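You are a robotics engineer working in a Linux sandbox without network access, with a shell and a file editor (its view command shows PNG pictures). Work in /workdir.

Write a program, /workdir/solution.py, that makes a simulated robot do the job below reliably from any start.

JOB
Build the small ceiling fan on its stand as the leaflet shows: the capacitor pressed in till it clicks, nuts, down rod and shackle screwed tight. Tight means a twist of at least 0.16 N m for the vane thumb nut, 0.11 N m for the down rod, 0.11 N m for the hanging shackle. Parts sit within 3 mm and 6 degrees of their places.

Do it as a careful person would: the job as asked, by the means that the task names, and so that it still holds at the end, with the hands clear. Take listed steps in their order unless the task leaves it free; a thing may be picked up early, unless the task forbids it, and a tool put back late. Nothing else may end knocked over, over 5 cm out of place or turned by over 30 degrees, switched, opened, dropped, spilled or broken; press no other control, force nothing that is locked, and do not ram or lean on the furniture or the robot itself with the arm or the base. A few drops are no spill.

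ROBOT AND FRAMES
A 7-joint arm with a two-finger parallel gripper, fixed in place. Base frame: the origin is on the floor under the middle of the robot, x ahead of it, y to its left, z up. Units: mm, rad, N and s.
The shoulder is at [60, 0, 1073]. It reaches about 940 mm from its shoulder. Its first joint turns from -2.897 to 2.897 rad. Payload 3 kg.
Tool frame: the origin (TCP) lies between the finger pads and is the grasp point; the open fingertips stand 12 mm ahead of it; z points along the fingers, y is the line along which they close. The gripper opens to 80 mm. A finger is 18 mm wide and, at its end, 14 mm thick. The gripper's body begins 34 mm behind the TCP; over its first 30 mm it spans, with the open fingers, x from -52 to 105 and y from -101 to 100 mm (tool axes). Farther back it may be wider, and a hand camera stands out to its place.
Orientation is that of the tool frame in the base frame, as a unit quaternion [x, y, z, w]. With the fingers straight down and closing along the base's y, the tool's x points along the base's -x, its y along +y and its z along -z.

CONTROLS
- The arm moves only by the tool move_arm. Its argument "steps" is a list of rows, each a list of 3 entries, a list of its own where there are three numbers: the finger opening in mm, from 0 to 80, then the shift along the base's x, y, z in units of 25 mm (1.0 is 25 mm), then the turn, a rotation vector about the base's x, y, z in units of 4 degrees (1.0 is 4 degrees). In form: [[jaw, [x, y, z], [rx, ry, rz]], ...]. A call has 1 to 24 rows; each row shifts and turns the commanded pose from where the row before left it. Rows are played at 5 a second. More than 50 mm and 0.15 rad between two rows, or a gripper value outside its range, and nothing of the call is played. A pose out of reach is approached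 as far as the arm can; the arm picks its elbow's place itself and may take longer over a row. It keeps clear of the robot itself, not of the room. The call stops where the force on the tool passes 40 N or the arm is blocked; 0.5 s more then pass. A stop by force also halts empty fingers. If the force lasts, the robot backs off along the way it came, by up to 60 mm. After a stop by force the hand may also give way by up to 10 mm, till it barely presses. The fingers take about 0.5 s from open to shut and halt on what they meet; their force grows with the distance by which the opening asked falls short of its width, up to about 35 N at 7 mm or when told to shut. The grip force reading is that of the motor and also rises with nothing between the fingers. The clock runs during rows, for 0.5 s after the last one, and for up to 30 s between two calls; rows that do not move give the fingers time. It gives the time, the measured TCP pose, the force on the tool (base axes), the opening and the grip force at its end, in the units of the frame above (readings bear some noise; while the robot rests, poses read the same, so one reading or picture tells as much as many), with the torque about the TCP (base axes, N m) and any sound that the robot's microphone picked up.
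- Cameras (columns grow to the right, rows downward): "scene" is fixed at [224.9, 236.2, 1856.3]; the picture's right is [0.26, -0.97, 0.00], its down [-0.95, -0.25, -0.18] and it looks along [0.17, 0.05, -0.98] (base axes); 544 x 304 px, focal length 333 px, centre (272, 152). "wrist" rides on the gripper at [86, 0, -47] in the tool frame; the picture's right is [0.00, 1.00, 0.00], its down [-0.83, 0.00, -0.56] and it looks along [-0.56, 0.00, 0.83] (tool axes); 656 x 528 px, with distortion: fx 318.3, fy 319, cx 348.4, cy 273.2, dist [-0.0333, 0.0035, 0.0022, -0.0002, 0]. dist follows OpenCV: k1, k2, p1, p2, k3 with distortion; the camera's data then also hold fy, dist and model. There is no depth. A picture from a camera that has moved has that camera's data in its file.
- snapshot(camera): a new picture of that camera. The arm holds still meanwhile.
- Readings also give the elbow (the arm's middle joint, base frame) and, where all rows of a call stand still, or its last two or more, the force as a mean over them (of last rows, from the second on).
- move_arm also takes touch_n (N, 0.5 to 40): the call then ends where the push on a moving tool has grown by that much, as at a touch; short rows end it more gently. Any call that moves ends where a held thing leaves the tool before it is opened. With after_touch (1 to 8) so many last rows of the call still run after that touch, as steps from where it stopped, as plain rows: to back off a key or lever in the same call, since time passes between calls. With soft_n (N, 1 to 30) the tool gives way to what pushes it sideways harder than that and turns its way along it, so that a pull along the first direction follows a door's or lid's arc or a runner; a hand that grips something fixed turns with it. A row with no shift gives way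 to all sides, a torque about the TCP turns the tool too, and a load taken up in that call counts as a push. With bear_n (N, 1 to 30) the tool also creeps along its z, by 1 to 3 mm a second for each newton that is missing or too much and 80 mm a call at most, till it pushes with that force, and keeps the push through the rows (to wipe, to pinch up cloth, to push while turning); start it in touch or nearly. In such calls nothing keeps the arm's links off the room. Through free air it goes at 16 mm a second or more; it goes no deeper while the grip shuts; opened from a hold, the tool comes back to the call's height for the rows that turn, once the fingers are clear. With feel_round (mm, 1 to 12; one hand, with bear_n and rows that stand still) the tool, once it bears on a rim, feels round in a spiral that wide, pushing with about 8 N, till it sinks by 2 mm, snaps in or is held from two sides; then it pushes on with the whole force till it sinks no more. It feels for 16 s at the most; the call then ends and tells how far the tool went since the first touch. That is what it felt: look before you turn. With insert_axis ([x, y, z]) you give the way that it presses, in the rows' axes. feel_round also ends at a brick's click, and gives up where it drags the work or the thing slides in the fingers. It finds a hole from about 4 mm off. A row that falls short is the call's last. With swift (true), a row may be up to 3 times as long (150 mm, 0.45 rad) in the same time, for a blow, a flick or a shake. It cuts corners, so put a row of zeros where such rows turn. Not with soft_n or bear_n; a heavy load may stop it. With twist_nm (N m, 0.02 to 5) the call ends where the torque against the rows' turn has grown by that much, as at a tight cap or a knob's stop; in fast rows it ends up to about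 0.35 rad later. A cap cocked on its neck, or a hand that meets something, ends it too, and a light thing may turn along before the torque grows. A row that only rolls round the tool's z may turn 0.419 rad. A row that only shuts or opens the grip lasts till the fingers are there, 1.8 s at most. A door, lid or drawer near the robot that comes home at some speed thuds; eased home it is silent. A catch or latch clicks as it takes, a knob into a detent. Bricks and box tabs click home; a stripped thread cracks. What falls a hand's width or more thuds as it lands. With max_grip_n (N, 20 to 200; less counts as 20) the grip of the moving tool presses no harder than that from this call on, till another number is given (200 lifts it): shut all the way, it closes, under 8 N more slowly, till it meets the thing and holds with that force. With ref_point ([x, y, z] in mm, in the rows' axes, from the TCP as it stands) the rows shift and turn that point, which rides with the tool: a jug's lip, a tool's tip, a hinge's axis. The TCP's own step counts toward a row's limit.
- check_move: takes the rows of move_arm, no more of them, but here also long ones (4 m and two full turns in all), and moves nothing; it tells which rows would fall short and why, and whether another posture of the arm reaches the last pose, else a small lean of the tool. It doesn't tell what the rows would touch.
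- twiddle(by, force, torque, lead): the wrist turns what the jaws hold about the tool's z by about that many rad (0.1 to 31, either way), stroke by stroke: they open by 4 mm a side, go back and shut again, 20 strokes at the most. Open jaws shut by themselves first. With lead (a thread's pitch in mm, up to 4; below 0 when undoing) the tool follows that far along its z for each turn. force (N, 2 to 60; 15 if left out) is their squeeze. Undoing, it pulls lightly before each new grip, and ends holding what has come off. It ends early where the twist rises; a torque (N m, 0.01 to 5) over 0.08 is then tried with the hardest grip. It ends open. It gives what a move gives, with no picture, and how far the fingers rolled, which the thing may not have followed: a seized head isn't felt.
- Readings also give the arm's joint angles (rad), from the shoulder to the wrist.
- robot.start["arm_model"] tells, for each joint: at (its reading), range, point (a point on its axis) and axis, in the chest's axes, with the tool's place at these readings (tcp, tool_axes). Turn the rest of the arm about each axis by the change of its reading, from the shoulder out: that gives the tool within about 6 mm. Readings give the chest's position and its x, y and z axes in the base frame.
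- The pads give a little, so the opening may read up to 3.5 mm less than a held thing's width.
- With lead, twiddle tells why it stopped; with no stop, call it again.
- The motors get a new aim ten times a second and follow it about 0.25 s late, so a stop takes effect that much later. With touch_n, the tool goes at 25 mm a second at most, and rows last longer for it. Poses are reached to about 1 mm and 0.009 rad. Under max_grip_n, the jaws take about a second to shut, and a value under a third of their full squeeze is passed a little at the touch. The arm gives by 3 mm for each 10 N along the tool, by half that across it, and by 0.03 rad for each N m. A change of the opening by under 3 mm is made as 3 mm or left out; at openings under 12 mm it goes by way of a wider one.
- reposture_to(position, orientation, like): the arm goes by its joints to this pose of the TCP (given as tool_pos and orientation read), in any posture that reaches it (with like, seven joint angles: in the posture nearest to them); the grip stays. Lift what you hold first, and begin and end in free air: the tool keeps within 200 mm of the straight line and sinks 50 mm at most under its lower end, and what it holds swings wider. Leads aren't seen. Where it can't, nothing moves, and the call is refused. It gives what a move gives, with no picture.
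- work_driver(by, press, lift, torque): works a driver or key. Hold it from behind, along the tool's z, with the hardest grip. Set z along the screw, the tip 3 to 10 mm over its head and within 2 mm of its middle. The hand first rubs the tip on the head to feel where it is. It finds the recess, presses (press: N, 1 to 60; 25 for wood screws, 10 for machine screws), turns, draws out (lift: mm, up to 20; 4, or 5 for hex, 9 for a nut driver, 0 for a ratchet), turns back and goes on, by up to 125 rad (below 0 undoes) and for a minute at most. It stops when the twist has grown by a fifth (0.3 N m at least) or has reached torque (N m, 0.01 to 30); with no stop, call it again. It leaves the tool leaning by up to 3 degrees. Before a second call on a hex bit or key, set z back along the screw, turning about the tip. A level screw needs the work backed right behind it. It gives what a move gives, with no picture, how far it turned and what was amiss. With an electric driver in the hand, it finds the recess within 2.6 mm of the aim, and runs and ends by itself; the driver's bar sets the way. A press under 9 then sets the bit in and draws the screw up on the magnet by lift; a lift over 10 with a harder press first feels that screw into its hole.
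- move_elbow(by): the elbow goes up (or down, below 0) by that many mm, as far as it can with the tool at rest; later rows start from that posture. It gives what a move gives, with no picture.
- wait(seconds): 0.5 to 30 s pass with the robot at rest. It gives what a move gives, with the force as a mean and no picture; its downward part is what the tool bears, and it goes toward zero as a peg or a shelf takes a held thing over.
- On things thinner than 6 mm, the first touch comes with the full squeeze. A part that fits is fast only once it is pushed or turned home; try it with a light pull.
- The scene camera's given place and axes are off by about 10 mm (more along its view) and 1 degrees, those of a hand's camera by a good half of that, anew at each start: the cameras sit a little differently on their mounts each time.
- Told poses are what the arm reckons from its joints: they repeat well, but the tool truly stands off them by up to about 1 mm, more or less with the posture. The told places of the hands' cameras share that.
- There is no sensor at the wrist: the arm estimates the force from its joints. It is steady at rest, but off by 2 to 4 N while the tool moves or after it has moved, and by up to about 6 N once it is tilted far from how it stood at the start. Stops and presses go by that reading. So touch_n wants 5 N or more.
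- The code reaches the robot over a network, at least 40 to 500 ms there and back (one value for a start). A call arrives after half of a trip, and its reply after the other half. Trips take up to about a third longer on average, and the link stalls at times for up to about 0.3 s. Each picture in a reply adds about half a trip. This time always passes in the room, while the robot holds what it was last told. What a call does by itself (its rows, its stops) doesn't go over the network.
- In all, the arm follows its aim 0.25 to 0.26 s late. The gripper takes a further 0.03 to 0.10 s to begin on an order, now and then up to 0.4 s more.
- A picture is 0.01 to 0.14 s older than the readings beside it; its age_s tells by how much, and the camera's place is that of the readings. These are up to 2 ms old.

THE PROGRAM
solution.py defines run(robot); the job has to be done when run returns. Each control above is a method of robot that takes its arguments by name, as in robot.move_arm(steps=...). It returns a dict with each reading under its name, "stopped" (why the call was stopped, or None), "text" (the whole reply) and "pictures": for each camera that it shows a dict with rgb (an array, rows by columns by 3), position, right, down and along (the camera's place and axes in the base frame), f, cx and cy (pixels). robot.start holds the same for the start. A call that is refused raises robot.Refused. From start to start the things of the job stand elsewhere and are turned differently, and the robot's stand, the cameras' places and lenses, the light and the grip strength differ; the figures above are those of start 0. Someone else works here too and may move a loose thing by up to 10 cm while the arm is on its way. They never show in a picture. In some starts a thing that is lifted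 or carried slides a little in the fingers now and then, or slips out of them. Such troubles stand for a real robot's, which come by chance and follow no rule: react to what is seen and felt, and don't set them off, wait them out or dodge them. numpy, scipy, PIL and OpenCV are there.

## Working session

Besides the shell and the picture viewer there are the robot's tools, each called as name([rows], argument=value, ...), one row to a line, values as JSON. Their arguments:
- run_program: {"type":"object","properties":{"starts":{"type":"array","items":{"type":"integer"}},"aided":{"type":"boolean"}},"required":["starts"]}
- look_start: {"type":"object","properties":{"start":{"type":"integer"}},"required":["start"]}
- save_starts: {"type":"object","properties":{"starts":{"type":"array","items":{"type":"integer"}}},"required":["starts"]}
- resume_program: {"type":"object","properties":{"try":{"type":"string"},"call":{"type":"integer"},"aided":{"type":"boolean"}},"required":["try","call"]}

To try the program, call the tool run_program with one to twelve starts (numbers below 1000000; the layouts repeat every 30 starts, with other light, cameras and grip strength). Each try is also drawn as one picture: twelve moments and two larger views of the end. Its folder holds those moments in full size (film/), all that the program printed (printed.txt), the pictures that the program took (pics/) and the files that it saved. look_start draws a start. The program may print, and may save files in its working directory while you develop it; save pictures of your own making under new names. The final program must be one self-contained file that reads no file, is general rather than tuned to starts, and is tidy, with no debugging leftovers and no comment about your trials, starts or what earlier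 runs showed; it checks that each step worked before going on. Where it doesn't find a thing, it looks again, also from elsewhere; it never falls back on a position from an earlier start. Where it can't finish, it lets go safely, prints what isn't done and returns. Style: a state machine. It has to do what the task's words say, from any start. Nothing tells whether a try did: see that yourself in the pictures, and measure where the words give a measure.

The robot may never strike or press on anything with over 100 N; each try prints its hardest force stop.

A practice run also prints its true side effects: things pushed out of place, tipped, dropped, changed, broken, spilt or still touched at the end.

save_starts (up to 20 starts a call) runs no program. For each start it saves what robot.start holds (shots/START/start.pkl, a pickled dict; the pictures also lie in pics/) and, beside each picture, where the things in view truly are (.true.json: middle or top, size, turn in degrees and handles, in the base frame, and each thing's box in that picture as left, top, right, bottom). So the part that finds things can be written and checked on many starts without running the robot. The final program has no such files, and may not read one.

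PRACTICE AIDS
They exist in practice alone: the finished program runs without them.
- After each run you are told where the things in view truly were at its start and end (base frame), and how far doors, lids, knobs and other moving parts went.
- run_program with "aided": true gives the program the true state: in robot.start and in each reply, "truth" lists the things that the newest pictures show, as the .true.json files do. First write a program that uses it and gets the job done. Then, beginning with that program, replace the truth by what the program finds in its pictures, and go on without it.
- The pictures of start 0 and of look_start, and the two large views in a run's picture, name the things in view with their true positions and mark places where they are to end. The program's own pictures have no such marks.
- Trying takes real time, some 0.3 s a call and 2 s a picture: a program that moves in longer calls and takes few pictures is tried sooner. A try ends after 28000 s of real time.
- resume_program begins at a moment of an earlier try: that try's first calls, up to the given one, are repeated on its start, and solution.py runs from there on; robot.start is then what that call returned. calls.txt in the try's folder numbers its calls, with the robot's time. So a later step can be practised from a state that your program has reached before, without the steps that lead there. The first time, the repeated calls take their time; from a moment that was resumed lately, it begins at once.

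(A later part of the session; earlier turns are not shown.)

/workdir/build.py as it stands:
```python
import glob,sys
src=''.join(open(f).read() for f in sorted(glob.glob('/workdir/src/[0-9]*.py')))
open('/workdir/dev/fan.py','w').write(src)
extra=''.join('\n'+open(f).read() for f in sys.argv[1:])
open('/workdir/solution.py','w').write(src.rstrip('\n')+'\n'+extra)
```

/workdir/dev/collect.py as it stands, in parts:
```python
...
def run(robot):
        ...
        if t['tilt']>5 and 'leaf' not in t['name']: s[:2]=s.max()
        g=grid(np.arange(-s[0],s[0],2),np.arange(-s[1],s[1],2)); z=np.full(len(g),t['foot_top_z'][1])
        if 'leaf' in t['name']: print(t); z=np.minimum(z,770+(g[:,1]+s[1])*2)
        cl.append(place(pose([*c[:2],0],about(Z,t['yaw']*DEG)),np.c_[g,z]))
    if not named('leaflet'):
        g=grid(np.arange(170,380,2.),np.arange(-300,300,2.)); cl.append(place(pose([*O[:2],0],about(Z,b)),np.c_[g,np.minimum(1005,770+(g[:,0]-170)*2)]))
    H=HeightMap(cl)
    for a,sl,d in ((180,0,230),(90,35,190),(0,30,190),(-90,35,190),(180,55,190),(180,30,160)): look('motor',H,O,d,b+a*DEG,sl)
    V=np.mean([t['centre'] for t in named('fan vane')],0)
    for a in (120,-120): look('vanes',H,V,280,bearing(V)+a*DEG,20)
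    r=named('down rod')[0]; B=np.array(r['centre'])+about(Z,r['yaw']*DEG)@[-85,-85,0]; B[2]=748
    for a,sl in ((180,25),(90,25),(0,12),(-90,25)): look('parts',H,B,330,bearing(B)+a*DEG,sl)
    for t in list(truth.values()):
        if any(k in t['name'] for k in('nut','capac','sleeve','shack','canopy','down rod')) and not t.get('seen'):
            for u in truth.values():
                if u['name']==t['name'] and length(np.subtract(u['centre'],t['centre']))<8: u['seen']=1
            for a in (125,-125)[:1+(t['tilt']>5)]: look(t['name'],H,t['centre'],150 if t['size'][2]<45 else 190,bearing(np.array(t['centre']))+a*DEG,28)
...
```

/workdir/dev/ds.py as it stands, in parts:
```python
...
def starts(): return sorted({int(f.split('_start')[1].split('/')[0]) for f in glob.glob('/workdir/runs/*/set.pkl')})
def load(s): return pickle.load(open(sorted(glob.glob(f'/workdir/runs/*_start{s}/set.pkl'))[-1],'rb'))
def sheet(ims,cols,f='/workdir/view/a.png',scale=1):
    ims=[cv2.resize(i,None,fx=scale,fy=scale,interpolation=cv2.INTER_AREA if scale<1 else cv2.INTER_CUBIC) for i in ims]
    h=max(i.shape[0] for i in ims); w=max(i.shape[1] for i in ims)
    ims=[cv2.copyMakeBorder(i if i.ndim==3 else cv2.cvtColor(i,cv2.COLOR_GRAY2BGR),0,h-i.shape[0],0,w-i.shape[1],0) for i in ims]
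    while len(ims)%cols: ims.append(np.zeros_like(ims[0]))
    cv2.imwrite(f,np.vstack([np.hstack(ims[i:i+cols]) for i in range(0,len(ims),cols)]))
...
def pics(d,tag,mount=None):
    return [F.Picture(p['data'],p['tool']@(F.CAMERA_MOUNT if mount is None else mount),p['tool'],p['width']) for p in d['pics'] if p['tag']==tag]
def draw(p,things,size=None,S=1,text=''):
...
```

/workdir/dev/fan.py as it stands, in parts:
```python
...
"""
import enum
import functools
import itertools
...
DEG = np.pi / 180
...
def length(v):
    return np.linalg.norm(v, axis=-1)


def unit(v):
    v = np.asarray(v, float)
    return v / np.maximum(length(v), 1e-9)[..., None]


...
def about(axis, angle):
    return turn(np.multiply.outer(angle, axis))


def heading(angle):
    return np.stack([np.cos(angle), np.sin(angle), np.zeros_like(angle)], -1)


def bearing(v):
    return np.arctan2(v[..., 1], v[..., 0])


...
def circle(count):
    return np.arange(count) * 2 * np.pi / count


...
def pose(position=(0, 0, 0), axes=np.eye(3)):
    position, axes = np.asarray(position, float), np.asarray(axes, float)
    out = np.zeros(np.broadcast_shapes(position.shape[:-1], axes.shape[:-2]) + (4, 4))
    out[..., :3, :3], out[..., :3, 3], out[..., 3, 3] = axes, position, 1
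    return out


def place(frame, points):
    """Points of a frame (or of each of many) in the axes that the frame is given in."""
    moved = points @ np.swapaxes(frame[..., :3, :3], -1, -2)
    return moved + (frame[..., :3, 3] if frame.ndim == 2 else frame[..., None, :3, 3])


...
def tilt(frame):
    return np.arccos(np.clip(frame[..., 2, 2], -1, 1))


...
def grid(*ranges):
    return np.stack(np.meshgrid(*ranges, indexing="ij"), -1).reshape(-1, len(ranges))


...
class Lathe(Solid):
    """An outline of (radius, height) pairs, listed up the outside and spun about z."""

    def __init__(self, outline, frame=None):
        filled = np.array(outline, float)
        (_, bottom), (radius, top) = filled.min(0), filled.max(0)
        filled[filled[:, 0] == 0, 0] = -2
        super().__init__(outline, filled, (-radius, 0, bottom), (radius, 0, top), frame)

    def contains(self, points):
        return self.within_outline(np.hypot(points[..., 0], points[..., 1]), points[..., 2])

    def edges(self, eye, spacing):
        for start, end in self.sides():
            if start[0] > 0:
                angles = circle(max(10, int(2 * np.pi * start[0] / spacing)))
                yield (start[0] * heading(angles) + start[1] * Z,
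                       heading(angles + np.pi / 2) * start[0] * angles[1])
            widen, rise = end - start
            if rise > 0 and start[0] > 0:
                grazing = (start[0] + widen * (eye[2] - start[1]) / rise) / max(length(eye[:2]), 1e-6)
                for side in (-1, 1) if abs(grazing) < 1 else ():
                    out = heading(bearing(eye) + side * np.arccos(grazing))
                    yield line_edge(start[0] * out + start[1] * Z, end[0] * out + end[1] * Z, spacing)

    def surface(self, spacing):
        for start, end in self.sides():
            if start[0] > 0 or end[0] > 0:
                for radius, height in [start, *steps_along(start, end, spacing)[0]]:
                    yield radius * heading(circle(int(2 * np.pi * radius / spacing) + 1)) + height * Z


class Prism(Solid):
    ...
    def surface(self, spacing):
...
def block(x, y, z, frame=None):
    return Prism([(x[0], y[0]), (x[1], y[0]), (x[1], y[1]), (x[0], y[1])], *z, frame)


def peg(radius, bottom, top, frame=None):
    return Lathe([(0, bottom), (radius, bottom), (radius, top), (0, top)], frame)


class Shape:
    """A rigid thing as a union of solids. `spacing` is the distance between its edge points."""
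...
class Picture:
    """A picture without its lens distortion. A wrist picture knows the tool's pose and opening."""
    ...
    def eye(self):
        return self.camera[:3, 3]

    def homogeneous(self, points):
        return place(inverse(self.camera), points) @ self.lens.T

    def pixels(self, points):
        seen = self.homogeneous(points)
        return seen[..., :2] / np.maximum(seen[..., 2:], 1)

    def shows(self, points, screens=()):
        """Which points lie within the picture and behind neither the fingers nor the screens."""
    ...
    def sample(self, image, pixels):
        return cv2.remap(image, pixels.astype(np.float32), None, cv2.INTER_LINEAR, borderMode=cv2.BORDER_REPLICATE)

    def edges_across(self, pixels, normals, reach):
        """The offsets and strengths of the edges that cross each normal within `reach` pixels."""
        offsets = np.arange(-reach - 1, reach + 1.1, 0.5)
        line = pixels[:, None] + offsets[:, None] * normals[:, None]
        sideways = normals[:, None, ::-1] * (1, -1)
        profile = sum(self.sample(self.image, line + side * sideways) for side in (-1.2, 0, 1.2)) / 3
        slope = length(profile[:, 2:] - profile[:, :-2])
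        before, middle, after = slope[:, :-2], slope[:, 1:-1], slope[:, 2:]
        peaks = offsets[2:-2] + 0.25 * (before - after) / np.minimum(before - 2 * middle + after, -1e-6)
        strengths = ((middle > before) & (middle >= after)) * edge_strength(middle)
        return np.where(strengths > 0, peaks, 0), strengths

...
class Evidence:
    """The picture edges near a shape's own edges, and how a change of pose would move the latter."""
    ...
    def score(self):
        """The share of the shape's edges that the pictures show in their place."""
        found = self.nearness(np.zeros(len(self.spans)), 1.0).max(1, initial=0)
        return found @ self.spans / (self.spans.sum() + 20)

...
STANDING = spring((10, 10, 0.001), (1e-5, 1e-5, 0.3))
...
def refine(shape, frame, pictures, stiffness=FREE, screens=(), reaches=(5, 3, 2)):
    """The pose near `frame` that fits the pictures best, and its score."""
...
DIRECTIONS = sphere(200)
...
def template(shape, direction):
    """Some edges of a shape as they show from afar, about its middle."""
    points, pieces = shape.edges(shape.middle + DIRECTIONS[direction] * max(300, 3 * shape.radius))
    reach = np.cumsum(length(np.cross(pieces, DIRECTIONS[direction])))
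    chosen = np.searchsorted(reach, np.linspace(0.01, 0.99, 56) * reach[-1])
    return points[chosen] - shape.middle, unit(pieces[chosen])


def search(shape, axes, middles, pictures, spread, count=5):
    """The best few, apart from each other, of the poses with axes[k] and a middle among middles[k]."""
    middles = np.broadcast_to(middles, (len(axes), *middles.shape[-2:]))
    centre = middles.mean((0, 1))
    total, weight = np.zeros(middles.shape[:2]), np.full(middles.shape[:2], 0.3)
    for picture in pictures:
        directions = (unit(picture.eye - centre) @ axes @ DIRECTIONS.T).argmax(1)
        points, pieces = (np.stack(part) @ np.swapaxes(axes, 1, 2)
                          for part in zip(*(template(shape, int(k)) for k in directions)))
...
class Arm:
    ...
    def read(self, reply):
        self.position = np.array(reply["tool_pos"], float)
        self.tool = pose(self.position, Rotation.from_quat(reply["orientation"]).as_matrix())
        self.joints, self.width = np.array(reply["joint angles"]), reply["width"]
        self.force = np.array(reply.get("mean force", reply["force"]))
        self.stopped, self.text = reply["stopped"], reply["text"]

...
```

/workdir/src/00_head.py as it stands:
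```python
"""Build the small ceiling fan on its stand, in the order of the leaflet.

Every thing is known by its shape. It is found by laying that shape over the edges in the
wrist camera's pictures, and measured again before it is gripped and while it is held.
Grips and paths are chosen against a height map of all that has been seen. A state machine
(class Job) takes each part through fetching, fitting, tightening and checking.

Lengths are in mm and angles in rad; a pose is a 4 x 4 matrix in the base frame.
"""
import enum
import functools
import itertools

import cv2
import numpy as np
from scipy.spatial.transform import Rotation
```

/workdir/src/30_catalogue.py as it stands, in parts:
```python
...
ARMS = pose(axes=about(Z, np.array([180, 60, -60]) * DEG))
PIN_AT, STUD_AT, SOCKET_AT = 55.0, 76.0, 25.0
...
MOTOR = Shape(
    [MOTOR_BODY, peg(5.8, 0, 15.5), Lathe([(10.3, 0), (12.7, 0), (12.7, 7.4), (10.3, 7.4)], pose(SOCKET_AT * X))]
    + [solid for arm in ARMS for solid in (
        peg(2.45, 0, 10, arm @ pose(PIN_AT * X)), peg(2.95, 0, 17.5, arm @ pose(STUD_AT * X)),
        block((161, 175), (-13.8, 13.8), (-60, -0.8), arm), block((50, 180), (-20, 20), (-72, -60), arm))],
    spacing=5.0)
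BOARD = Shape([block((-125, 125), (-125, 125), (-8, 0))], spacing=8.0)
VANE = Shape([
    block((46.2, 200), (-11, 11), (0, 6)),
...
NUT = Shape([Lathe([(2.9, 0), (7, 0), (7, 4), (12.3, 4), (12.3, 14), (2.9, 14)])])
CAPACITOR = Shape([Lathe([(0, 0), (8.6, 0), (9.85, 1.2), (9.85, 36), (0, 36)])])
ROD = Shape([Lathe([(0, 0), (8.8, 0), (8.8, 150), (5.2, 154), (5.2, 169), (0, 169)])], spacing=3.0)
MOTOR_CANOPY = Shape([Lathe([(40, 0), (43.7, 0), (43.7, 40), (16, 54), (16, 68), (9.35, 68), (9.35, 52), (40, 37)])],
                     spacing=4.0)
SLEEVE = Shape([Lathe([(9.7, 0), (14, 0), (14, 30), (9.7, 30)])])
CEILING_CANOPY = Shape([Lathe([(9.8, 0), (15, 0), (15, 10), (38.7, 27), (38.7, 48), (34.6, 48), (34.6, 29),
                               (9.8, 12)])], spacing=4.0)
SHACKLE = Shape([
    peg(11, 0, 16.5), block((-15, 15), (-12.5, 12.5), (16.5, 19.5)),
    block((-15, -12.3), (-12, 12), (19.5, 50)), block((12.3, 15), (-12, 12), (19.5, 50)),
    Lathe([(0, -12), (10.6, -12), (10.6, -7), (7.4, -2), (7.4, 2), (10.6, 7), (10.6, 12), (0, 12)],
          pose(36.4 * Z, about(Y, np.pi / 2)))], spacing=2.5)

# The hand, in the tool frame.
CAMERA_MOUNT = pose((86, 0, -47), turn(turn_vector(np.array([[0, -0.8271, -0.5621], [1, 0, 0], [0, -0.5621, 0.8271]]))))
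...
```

View /workdir/view/a.png

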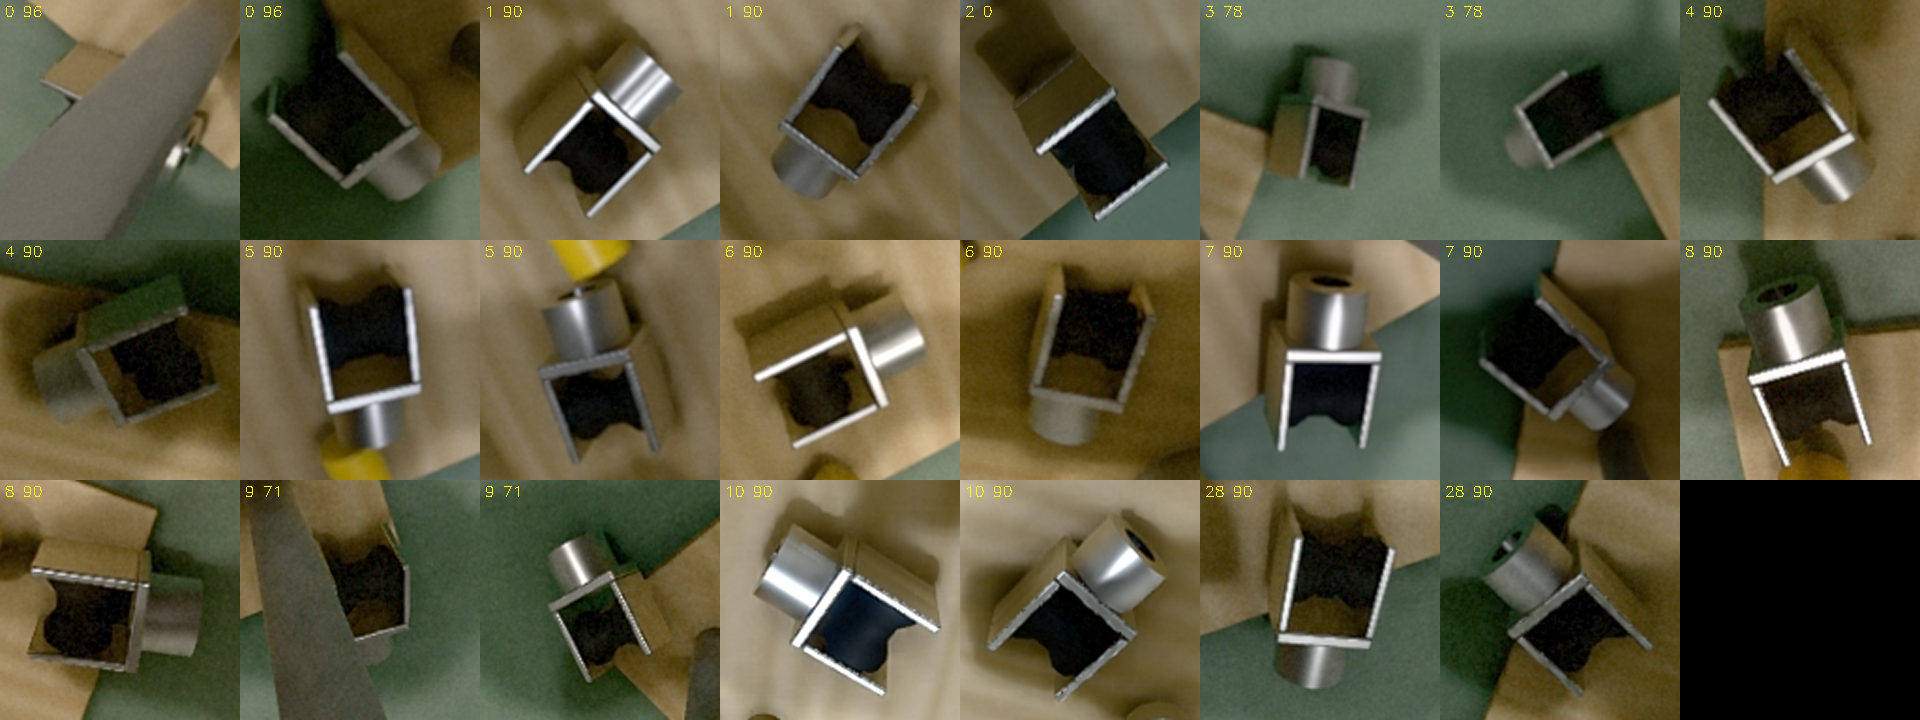

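View /workdir/view/b.png

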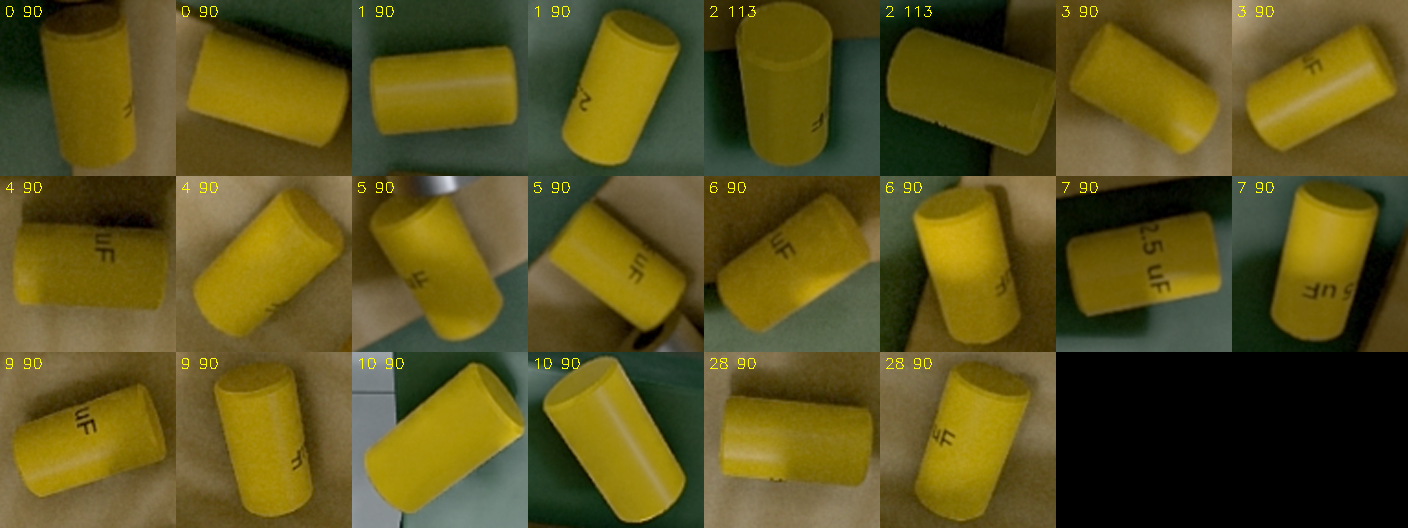

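```bash
cd /workdir && python - <<'E'
import re
p='src/20_shapes.py'; s=open(p).read()
s=s.replace('''    """An outline of (radius, height) pairs, listed up the outside and spun about z."""

    def __init__(self, outline, frame=None):
        filled = np.array(outline, float)
''','''    """An outline of (radius, height) pairs, listed up the outside and spun about z."""

    def __init__(self, outline, frame=None, creases=True):
        filled, self.creases = np.array(outline, float), creases
''').replace('''            if start[0] > 0:
                angles''','''            if start[0] > 0 and self.creases:
                angles''')
open(p,'w').write(s)
p='src/30_catalogue.py'; s=open(p).read()
s=s.replace('''VANE = Shape([''','''BOARD_PEG = Shape([peg(7, 0, 12)])
LEAFLET = Shape([block((5, 302), (-210, 210), (-1, 0), pose(axes=about(Y, -60.5 * DEG)))], spacing=8.0)
VANE = Shape([''')
s=s.replace('''    peg(11, 0, 16.5), block''','''    Lathe([(5.3, 0), (11, 0), (11, 16.5), (5.3, 16.5)]), block''').replace('''about(Y, np.pi / 2)))], spacing=2.5)''','''about(Y, np.pi / 2)), creases=False)], spacing=2.5)''')
open(p,'w').write(s)
E
python build.py && cd dev && cat > t8.py <<'E'
from ds import *
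from fan import *
from scipy.optimize import minimize
cal=pickle.load(open('cal.pkl','rb')); gt=pickle.load(open('gt.pkl','rb'))
sets=[]
for s in starts():
    d=load(s)
    for t,F_,_,_ in gt[s]:
        if 'shackle' in t['name']:
            C=[p for p in pics(d,t['name'],cal[s][0]) if length(p.pixels(np.array(t['centre']))-[348,234])<25]
            rod=[(ROD,f) for u,f,_,_ in gt[s] if u['name']=='down rod']
            sets.append([s,t,F_,C,pics(d,'parts',cal[s][0]),rod])
def mk(q):
    rb,hb,tp,wp,xi,wc,rr,rw,x1,x2,zr,bore,xo=q
    return Shape([Lathe([(bore,0),(rb,0),(rb,hb),(bore,hb)]),block((-xo,xo),(-wp,wp),(hb,tp)),block((-xo,-xi),(-wc,wc),(tp,50)),block((xi,xo),(-wc,wc),(tp,50)),
      Lathe([(0,-12),(rr,-12),(rr,-x1),(rw,-x2),(rw,x2),(rr,x1),(rr,12),(0,12)],pose(zr*Z,about(Y,np.pi/2)),creases=False)],spacing=2.5)
q=np.array([11,16.5,19.5,12.5,12.3,12,10.6,7.4,7,2,36.4,5.3,15])
def refit(sh):
    for e in sets: e[2],sc=refine(sh,e[2],e[3]+e[4],screens=e[5])
def sc(q):
    sh=mk(q); return np.mean([Evidence(sh,e[2],e[3],e[5],2).score() for e in sets])
for it in range(3):
    refit(mk(q)); print(q,sc(q))
    for k in range(len(q)):
        c=[q+np.eye(len(q))[k]*d for d in (-.6,-.25,0,.25,.6)]; q=c[int(np.argmax([sc(x) for x in c]))]
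sh=mk(q); refit(sh); print(q,sc(q))
for e in sets: print(e[0],place(e[2],sh.middle)-e[1]['centre'],'%.1f'%(tilt(e[2])/DEG-e[1]['tilt']),'xz %.2f'%e[2][2,0])
sheet([draw(p,[(sh,e[2])],size=300,text=str(e[0])) for e in sets for p in e[3][:2]],6)
E
python t8.py
```

```text
[11.  16.5 19.5 12.5 12.3 12.  10.6  7.4  7.   2.  36.4  5.3 15. ] 0.6575927068209877
[11.6  16.5  19.5  12.25 12.3  12.25 10.6   7.4   7.6   2.6  36.15  5.9  14.75] 0.6904312609948328
[11.85 16.25 19.5  12.25 12.3  12.5  10.85  7.4   7.85  2.85 35.9   5.9  14.75] 0.6972240315342425
[11.85 16.   19.5  12.5  12.3  12.5  10.85  7.65  7.85  2.85 35.9   5.9  14.75] 0.6998382594042395
0 [-0.63  1.21 -0.06] 0.9 xz 0.30
1 [-1.13 -0.27 -0.4 ] -0.2 xz 0.01
2 [ 1.19  0.53 -2.37] 0.6 xz -0.01
3 [ 0.09  0.98 -1.59] 2.1 xz 0.17
4 [-0.58  1.02 -0.04] -0.2 xz -0.01
5 [ 0.08  0.34 -2.99] 6.9 xz -0.99
6 [ 0.41 -0.05 -0.87] 0.4 xz -0.00
7 [ 0.35 -0.08 -0.48] 0.5 xz -0.01
8 [-1.35  0.79 -2.82] 7.2 xz 0.99
9 [-1.23 -0.03 -0.08] 1.5 xz -0.07
10 [ 0.09  0.26 -0.03] 0.1 xz -0.00
28 [-0.23  0.48 -0.56] 0.7 xz -0.01
```

View /workdir/view/a.png

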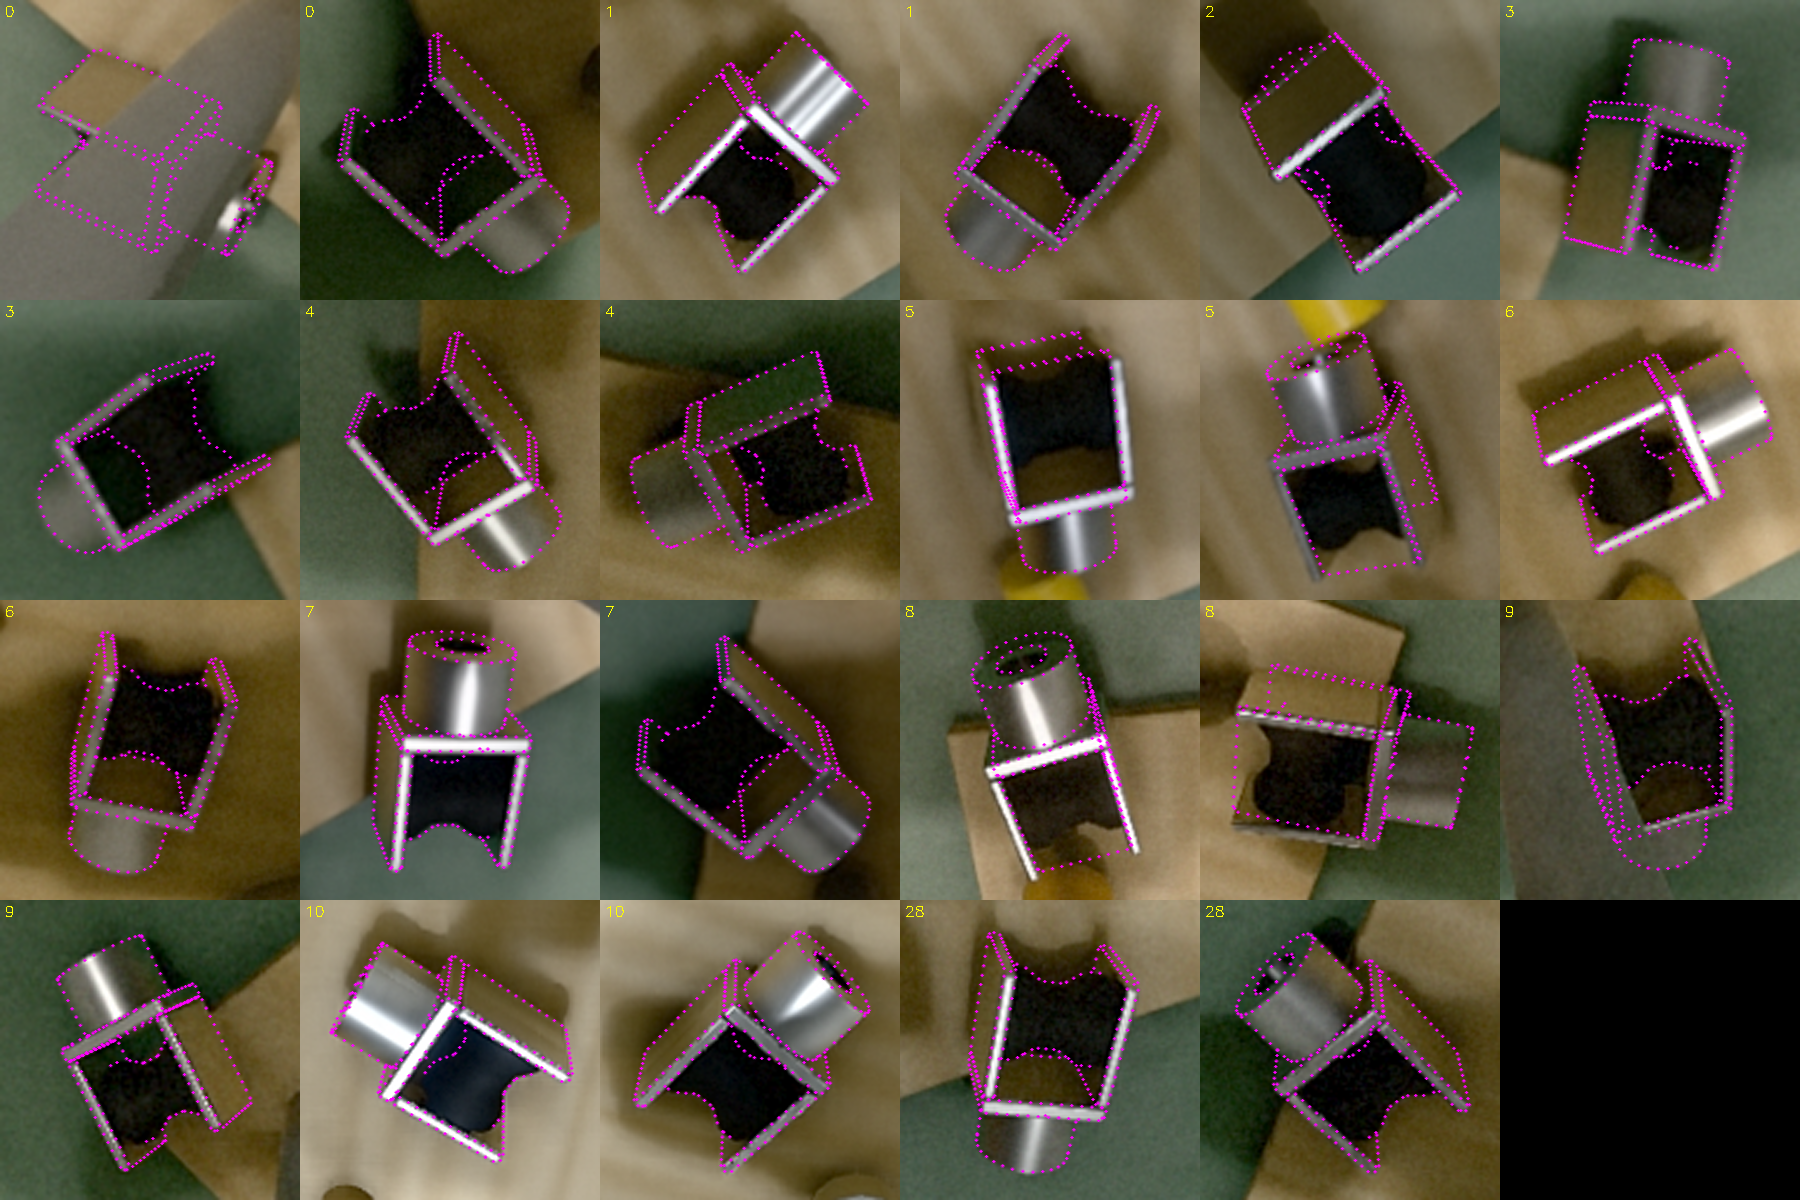

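```bash
cd /workdir && python - <<'E'
p='src/00_head.py'; s=open(p).read()
s=s.replace('import enum\n','import dataclasses\nimport enum\n')
open(p,'w').write(s)
p='src/30_catalogue.py'; s=open(p).read()
a=s.index('SHACKLE = Shape'); b=s.index('# The hand, in')
s=s[:a]+'''SHACKLE = Shape([
    Lathe([(5.9, 0), (11.9, 0), (11.9, 16), (5.9, 16)]), block((-14.8, 14.8), (-12.5, 12.5), (16, 19.5)),
    block((-14.8, -12.3), (-12.5, 12.5), (19.5, 50)), block((12.3, 14.8), (-12.5, 12.5), (19.5, 50)),
    Lathe([(0, -12), (10.9, -12), (10.9, -7.9), (7.6, -2.9), (7.6, 2.9), (10.9, 7.9), (10.9, 12), (0, 12)],
          pose(36 * Z, about(Y, np.pi / 2)), creases=False)], spacing=2.5)

'''+s[b:]
open(p,'w').write(s)

p='src/40_vision.py'; s=open(p).read()
s=s.replace('''    def edges_across(self''','''    def tints(self, points):
        """The colour at each point, as logarithms: red over green, green over blue, and brightness."""
        pixels = self.pixels(points)[:, None]
        rgb = np.vstack([self.sample(self.rgb, pixels[k:k + 30000])[:, 0] for k in range(0, len(points), 30000)])
        return np.log(rgb + 4) @ np.array([[1, 0, 1 / 3], [-1, 1, 1 / 3], [0, -1, 1 / 3]])

    def edges_across(self''')
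a=s.index('def search(')
s=s[:a]+'''def match(shape, axes, middles, pictures, spread):
    """How well the pictures bear out the shape with axes[k] and its middle at middles[k, m]."""
    centre = middles.mean((0, 1))
    total, weight = np.zeros(middles.shape[:2]), np.full(middles.shape[:2], 0.3)
    for picture in pictures:
        shown = picture.shows(middles[0])
        if not shown.any():
            continue
        directions = (unit(picture.eye - centre) @ axes @ DIRECTIONS.T).argmax(1)
        points, pieces = (np.stack(part) @ np.swapaxes(axes, 1, 2)
                          for part in zip(*(template(shape, int(k)) for k in directions)))
        along = picture.pixels(centre + points + pieces) - picture.pixels(centre + points)
        bins = np.round((bearing(along) / np.pi + 0.5) * Picture.BINS).astype(np.int32) % Picture.BINS
        scale = picture.lens[0, 0] / length(picture.eye - centre)
        response = picture.response(int(np.clip(round(spread * scale), 1, 8)))
        width, height = picture.size
        offsets = (points @ picture.camera[:3, :3] @ picture.lens.T).astype(np.float32)
        origins = picture.homogeneous(middles).astype(np.float32)
        for k in range(len(axes)):
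            u, v, depth = (origins[k, :, None, c] + offsets[k, :, c] for c in range(3))
            depth = np.maximum(depth, 1)
            cells = ((v / depth + 0.5).clip(0, height - 1).astype(np.int32) * width
                     + (u / depth + 0.5).clip(0, width - 1).astype(np.int32) + bins[k] * width * height)
            total[k] += response.take(cells).mean(1) * shown
        weight += shown
    return total / weight


def search(shape, axes, spots, pictures, spread, count, apart=0.0):
    """The best few poses in which the shape, with one of the axes, rests under its middle on a spot.

    The poses differ in their axes or lie a little apart; with `apart`, they lie that far apart.
    """
    if not len(spots):
        return []
    rises = np.multiply.outer(-((shape.surface(4.0) - shape.middle) @ axes[:, 2].T).min(0), Z)
    tiles = np.unique((spots[:, :2] - spots[:, :2].min(0)) // 150, axis=0, return_inverse=True)[1].ravel()
    scores, best = np.zeros((len(axes), len(spots))), []
    for tile in range(tiles.max() + 1):
        scores[:, tiles == tile] = match(shape, axes, spots[tiles == tile] + rises[:, None], pictures, spread)
    while len(best) < count and scores.max() > 0:
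        k, m = np.unravel_index(scores.argmax(), scores.shape)
        best.append(pose(spots[m] + rises[k], axes[k]) @ pose(-shape.middle))
        alike = (length((axes - axes[k]).reshape(-1, 9)) < 0.6) | (apart > 0)
        scores[alike[:, None] & (length(spots - spots[m]) < (apart or 4 * spread))] = 0
    return best


def best_fit(shape, frames, pictures, *settings, **named):
    """Refine each of the poses, and give the best with its score."""
    fits = [refine(shape, frame, pictures, *settings, **named) for frame in frames]
    return max(fits, key=lambda fit: fit[1], default=(None, 0.0))


def patch(centre, half, spacing, heights):
    """Spots in a square about a point, at each of the heights."""
    offsets = np.arange(-half, half + 0.01, spacing)
    return grid(centre[0] + offsets, centre[1] + offsets, np.array(heights, float))


'''
open(p,'w').write(s)
E
cat > src/35_kinds.py <<'E'
# ------------------------------------------------------------------- the kinds of parts

@dataclasses.dataclass(frozen=True, eq=False)
class Hold:
    """A place where the pads take a part, in the part's frame. They close along y, spun about z."""

    centre: tuple
    width: float
    spins: int = 24
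    leans: tuple = (-100, 100)
    wall: bool = False


@dataclasses.dataclass(frozen=True, eq=False)
class Kind:
    """A kind of part: how it looks, where it is held, and how it is fitted.

    `core` are points whose colour lies within `tints`. `seats` are its places in the motor's frame.
    It meets the top of its `carrier` at `entry` over its seat and slides freely down to `rest`.
    `thread` is the pitch, the torque to tighten it with and the TCP's height for turning it.
    """

    name: str
    shape: Shape
    core: np.ndarray
    tints: tuple
    holds: tuple
    seats: np.ndarray
    carrier: Shape
    entry: float
    rest: float = 0.0
    thread: tuple = None
    snaps: bool = False
    slides: bool = False
    least_score: float = 0.55


def ring(radius, *heights):
    return np.vstack([radius * heading(circle(10)) + height * Z for height in heights])


def on_axis(height):
    return pose([height * Z])


BROWN = ((0.35, 0.3, -9), (2, 9, 9))
YELLOW = ((-0.1, 1.3, -9), (0.5, 9, 9))
BLACK = ((-9, -9, -9), (9, 9, -2.1))
WHITE = ((-0.09, -0.15, -0.9), (0.09, 0.15, 9))
STEEL = ((-0.35, -0.3, -9), (0.3, 0.8, 9))

# In the order of the leaflet.
VANES = Kind("vane", VANE, grid(np.arange(150.0, 240, 15), [-12.0, 12.0], [8.5]), BROWN,
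             (Hold((100, 0, 9.7), 22, spins=2, leans=(-45, 45)),), ARMS, MOTOR, entry=17.5)
NUTS = Kind("thumb nut", NUT, ring(8, 9, 13), STEEL, (Hold((0, 0, 9), 24.6),),
            ARMS @ pose((STUD_AT, 0, 6)), MOTOR, entry=11.5, rest=6, thread=(1.0, 0.24, 17))
CAPACITORS = Kind("capacitor", CAPACITOR, ring(4, 10, 26), YELLOW, (Hold((0, 0, 27), 19.7),),
                  pose([SOCKET_AT * X]), MOTOR, entry=7.4, rest=7, snaps=True)
RODS = Kind("down rod", ROD, ring(3, 30, 75, 120), STEEL, (Hold((0, 0, 142), 17.6),),
            on_axis(0), MOTOR, entry=15.5, rest=10, thread=(1.5, 0.17, 147), least_score=0.5)
MOTOR_CANOPIES = Kind("motor canopy", MOTOR_CANOPY, ring(28, 25, 42), WHITE,
                      (Hold((0, 0, 64), 32), Hold((0, 41.8, 4), 3.7, leans=(140, 220), wall=True)),
                      on_axis(0), ROD, entry=117, slides=True)
SLEEVES = Kind("sleeve", SLEEVE, ring(11, 10, 22), YELLOW, (Hold((0, 0, 25), 28),),
               on_axis(68), ROD, entry=101, slides=True)
CEILING_CANOPIES = Kind("ceiling canopy", CEILING_CANOPY, ring(25, 25, 38), BROWN,
                        (Hold((0, 36.6, 42), 4.1, leans=(-40, 40), wall=True), Hold((0, 0, 2), 30, leans=(120, 240))),
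                        on_axis(98), ROD, entry=71, slides=True)
SHACKLES = Kind("shackle", SHACKLE, ring(4, 34, 38), BLACK,
                (Hold((0, 0, 38), 29.6, spins=2), Hold((0, 0, 22), 25, spins=2)),
                on_axis(154), ROD, entry=15, rest=10, thread=(1.5, 0.17, 44), least_score=0.5)
LEAFLET_ORDER = (VANES, NUTS, CAPACITORS, RODS, MOTOR_CANOPIES, SLEEVES, CEILING_CANOPIES, SHACKLES)


E
python build.py; cd dev; cat > t9.py <<'E'
from ds import *
from fan import *
import time,sys
cal=pickle.load(open('cal.pkl','rb')); gt=pickle.load(open('gt.pkl','rb'))
for s in starts():
    d=load(s); mount,M=cal[s]; P=pics(d,'over',mount); t0=time.time()
    white=np.median(np.vstack([p.tints(place(M,ring(62,0))) for p in pics(d,'motor',mount)]),0)
    sp=patch(M[:3,3],550,6,[740]); r=length(sp[:,:2]-[60,0]); sp=sp[(r>250)&(r<950)&(length(sp-M[:3,3])>220)&(length(sp-M[:3,3])<520)]
    B=[refine(BOARD,f,P,STANDING,reaches=(5,3,2)) for f in search(BOARD,about(Z,circle(30)/4),sp,P,5,6,apart=60)]
    print(s,'%.1fs'%(time.time()-t0),[('%.2f'%sc,f[:2,3].round().tolist()) for f,sc in B])
    t0=time.time(); sp=patch(M[:3,3],600,4,[759.5]); keep=np.zeros(len(sp),bool)
    for p in P:
        t=p.tints(sp+8*Z)-white; keep|=(t>BROWN[0]).all(1)&(t<BROWN[1]).all(1)&p.shows(sp)
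    V=[refine(VANE,f,P,STANDING,reaches=(4,3,2)) for f in search(VANE,about(Z,circle(120)),sp[keep],P,3,8,apart=35)]
    T=np.array([t['centre'] for t in d['truth'] if t['name']=='fan vane'])
    print('   ',keep.sum(),'%.1fs'%(time.time()-t0),[('%.2f'%sc,int(length(T-place(f,VANE.middle)).min())) for f,sc in V],np.median(P[1].tints(place(V[0][0],VANES.core))-white,0))
E
python t9.py
```

```text
0 2.5s [('0.86', [168.0, 583.0]), ('0.66', [604.0, 132.0]), ('0.42', [685.0, 626.0]), ('0.38', [636.0, 683.0]), ('0.36', [577.0, 762.0]), ('0.29', [95.0, 662.0])]
    2321 2.3s [('0.87', 0), ('0.85', 0), ('0.84', 1), ('0.46', 308), ('0.53', 775), ('0.32', 63), ('0.32', 64), ('0.39', 590)] [ 0.49  0.64 -0.94]
1 2.6s [('0.84', [143.0, 570.0]), ('0.77', [602.0, 129.0]), ('0.40', [623.0, 693.0]), ('0.43', [573.0, 744.0]), ('0.42', [686.0, 639.0]), ('0.48', [68.0, 637.0])]
    2453 2.0s [('0.84', 0), ('0.80', 0), ('0.81', 0), ('0.54', 325), ('0.41', 670), ('0.50', 747), ('0.39', 391), ('0.31', 35)] [ 0.54  0.68 -1.12]
2 2.5s [('0.67', [269.0, 566.0]), ('0.70', [745.0, 133.0]), ('0.44', [480.0, -19.0]), ('0.43', [185.0, 624.0]), ('0.33', [319.0, 519.0]), ('0.43', [787.0, 175.0])]
    2338 1.8s [('0.83', 3), ('0.79', 3), ('0.79', 1), ('0.51', 332), ('0.45', 396), ('0.49', 805), ('0.39', 723), ('0.28', 60)] [ 0.53  0.68 -1.2 ]
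3 2.3s [('0.84', [574.0, 197.0]), ('0.82', [587.0, -436.0]), ('0.50', [525.0, -438.0]), ('0.35', [959.0, -53.0]), ('0.48', [569.0, 295.0]), ('0.40', [961.0, 6.0])]
    2123 1.8s [('0.77', 0), ('0.79', 1), ('0.77', 1), ('0.55', 274), ('0.31', 30), ('0.36', 87), ('0.40', 30), ('0.33', 340)] [ 0.48  0.56 -0.96]
4 2.5s [('0.82', [673.0, 131.0]), ('0.85', [212.0, 565.0]), ('0.37', [697.0, 710.0]), ('0.44', [720.0, 179.0]), ('0.25', [739.0, 663.0]), ('0.52', [627.0, 85.0])]
    1602 1.8s [('0.73', 1), ('0.50', 371), ('0.53', 5), ('0.45', 629), ('0.42', 794), ('0.36', 428), ('0.34', 62), ('0.35', 90)] [ 0.42  0.48 -0.96]
5 2.1s [('0.78', [300.0, 647.0]), ('0.72', [759.0, 189.0]), ('0.46', [813.0, 229.0]), ('0.31', [192.0, 749.0]), ('0.42', [710.0, 152.0]), ('0.33', [860.0, 267.0])]
    2043 1.6s [('0.77', 1), ('0.81', 1), ('0.86', 2), ('0.35', 84), ('0.54', 369), ('0.34', 433), ('0.31', 90), ('0.25', 62)] [ 0.52  0.62 -1.17]
6 2.1s [('0.79', [283.0, 641.0]), ('0.78', [747.0, 188.0]), ('0.44', [210.0, 707.0]), ('0.47', [791.0, 229.0]), ('0.51', [509.0, 22.0]), ('0.38', [333.0, 597.0])]
    2346 1.7s [('0.84', 2), ('0.85', 1), ('0.76', 0), ('0.52', 264), ('0.31', 35), ('0.32', 415), ('0.42', 25), ('0.39', 38)] [ 0.52  0.79 -1.08]
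7 2.2s [('0.88', [220.0, 639.0]), ('0.77', [674.0, 201.0]), ('0.45', [152.0, 712.0]), ('0.43', [722.0, 249.0]), ('0.41', [263.0, 594.0]), ('0.29', [89.0, 724.0])]
    2199 1.8s [('0.84', 0), ('0.89', 0), ('0.46', 341), ('0.55', 7), ('0.49', 782), ('0.28', 38), ('0.32', 86), ('0.31', 63)] [ 0.53  0.54 -1.08]
8 2.3s [('0.80', [745.0, 59.0]), ('0.86', [287.0, 496.0]), ('0.49', [774.0, 631.0]), ('0.60', [488.0, -99.0]), ('0.59', [707.0, 688.0]), ('0.35', [556.0, -105.0])]
    1344 1.8s [('0.58', 327), ('0.48', 364), ('0.32', 90), ('0.55', 839), ('0.34', 759), ('0.37', 63), ('0.47', 837), ('0.45', 502)] [ 0.01  0.01 -0.04]
9 2.2s [('0.73', [713.0, 236.0]), ('0.82', [249.0, 689.0]), ('0.40', [194.0, 742.0]), ('0.48', [762.0, 282.0]), ('0.32', [126.0, 757.0]), ('0.36', [408.0, 881.0])]
    2297 1.8s [('0.88', 1), ('0.91', 1), ('0.85', 1), ('0.61', 350), ('0.41', 87), ('0.40', 532), ('0.46', 401), ('0.33', 706)] [ 0.52  0.91 -1.31]
10 2.6s [('0.87', [191.0, 549.0]), ('0.80', [639.0, 95.0]), ('0.57', [690.0, 609.0]), ('0.58', [614.0, 668.0]), ('0.50', [116.0, 615.0]), ('0.59', [750.0, 564.0])]
    1815 1.8s [('0.87', 1), ('0.88', 1), ('0.53', 3), ('0.57', 314), ('0.55', 732), ('0.40', 489), ('0.37', 373), ('0.34', 62)] [ 0.46  0.43 -0.98]
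28 2.3s [('0.88', [330.0, 685.0]), ('0.77', [744.0, 202.0]), ('0.44', [559.0, 33.0]), ('0.46', [265.0, 758.0]), ('0.42', [158.0, 725.0]), ('0.39', [373.0, 637.0])]
    2237 1.6s [('0.84', 1), ('0.94', 1), ('0.90', 1), ('0.52', 345), ('0.53', 765), ('0.29', 37), ('0.31', 63), ('0.30', 405)] [ 0.5   0.66 -1.25]
```

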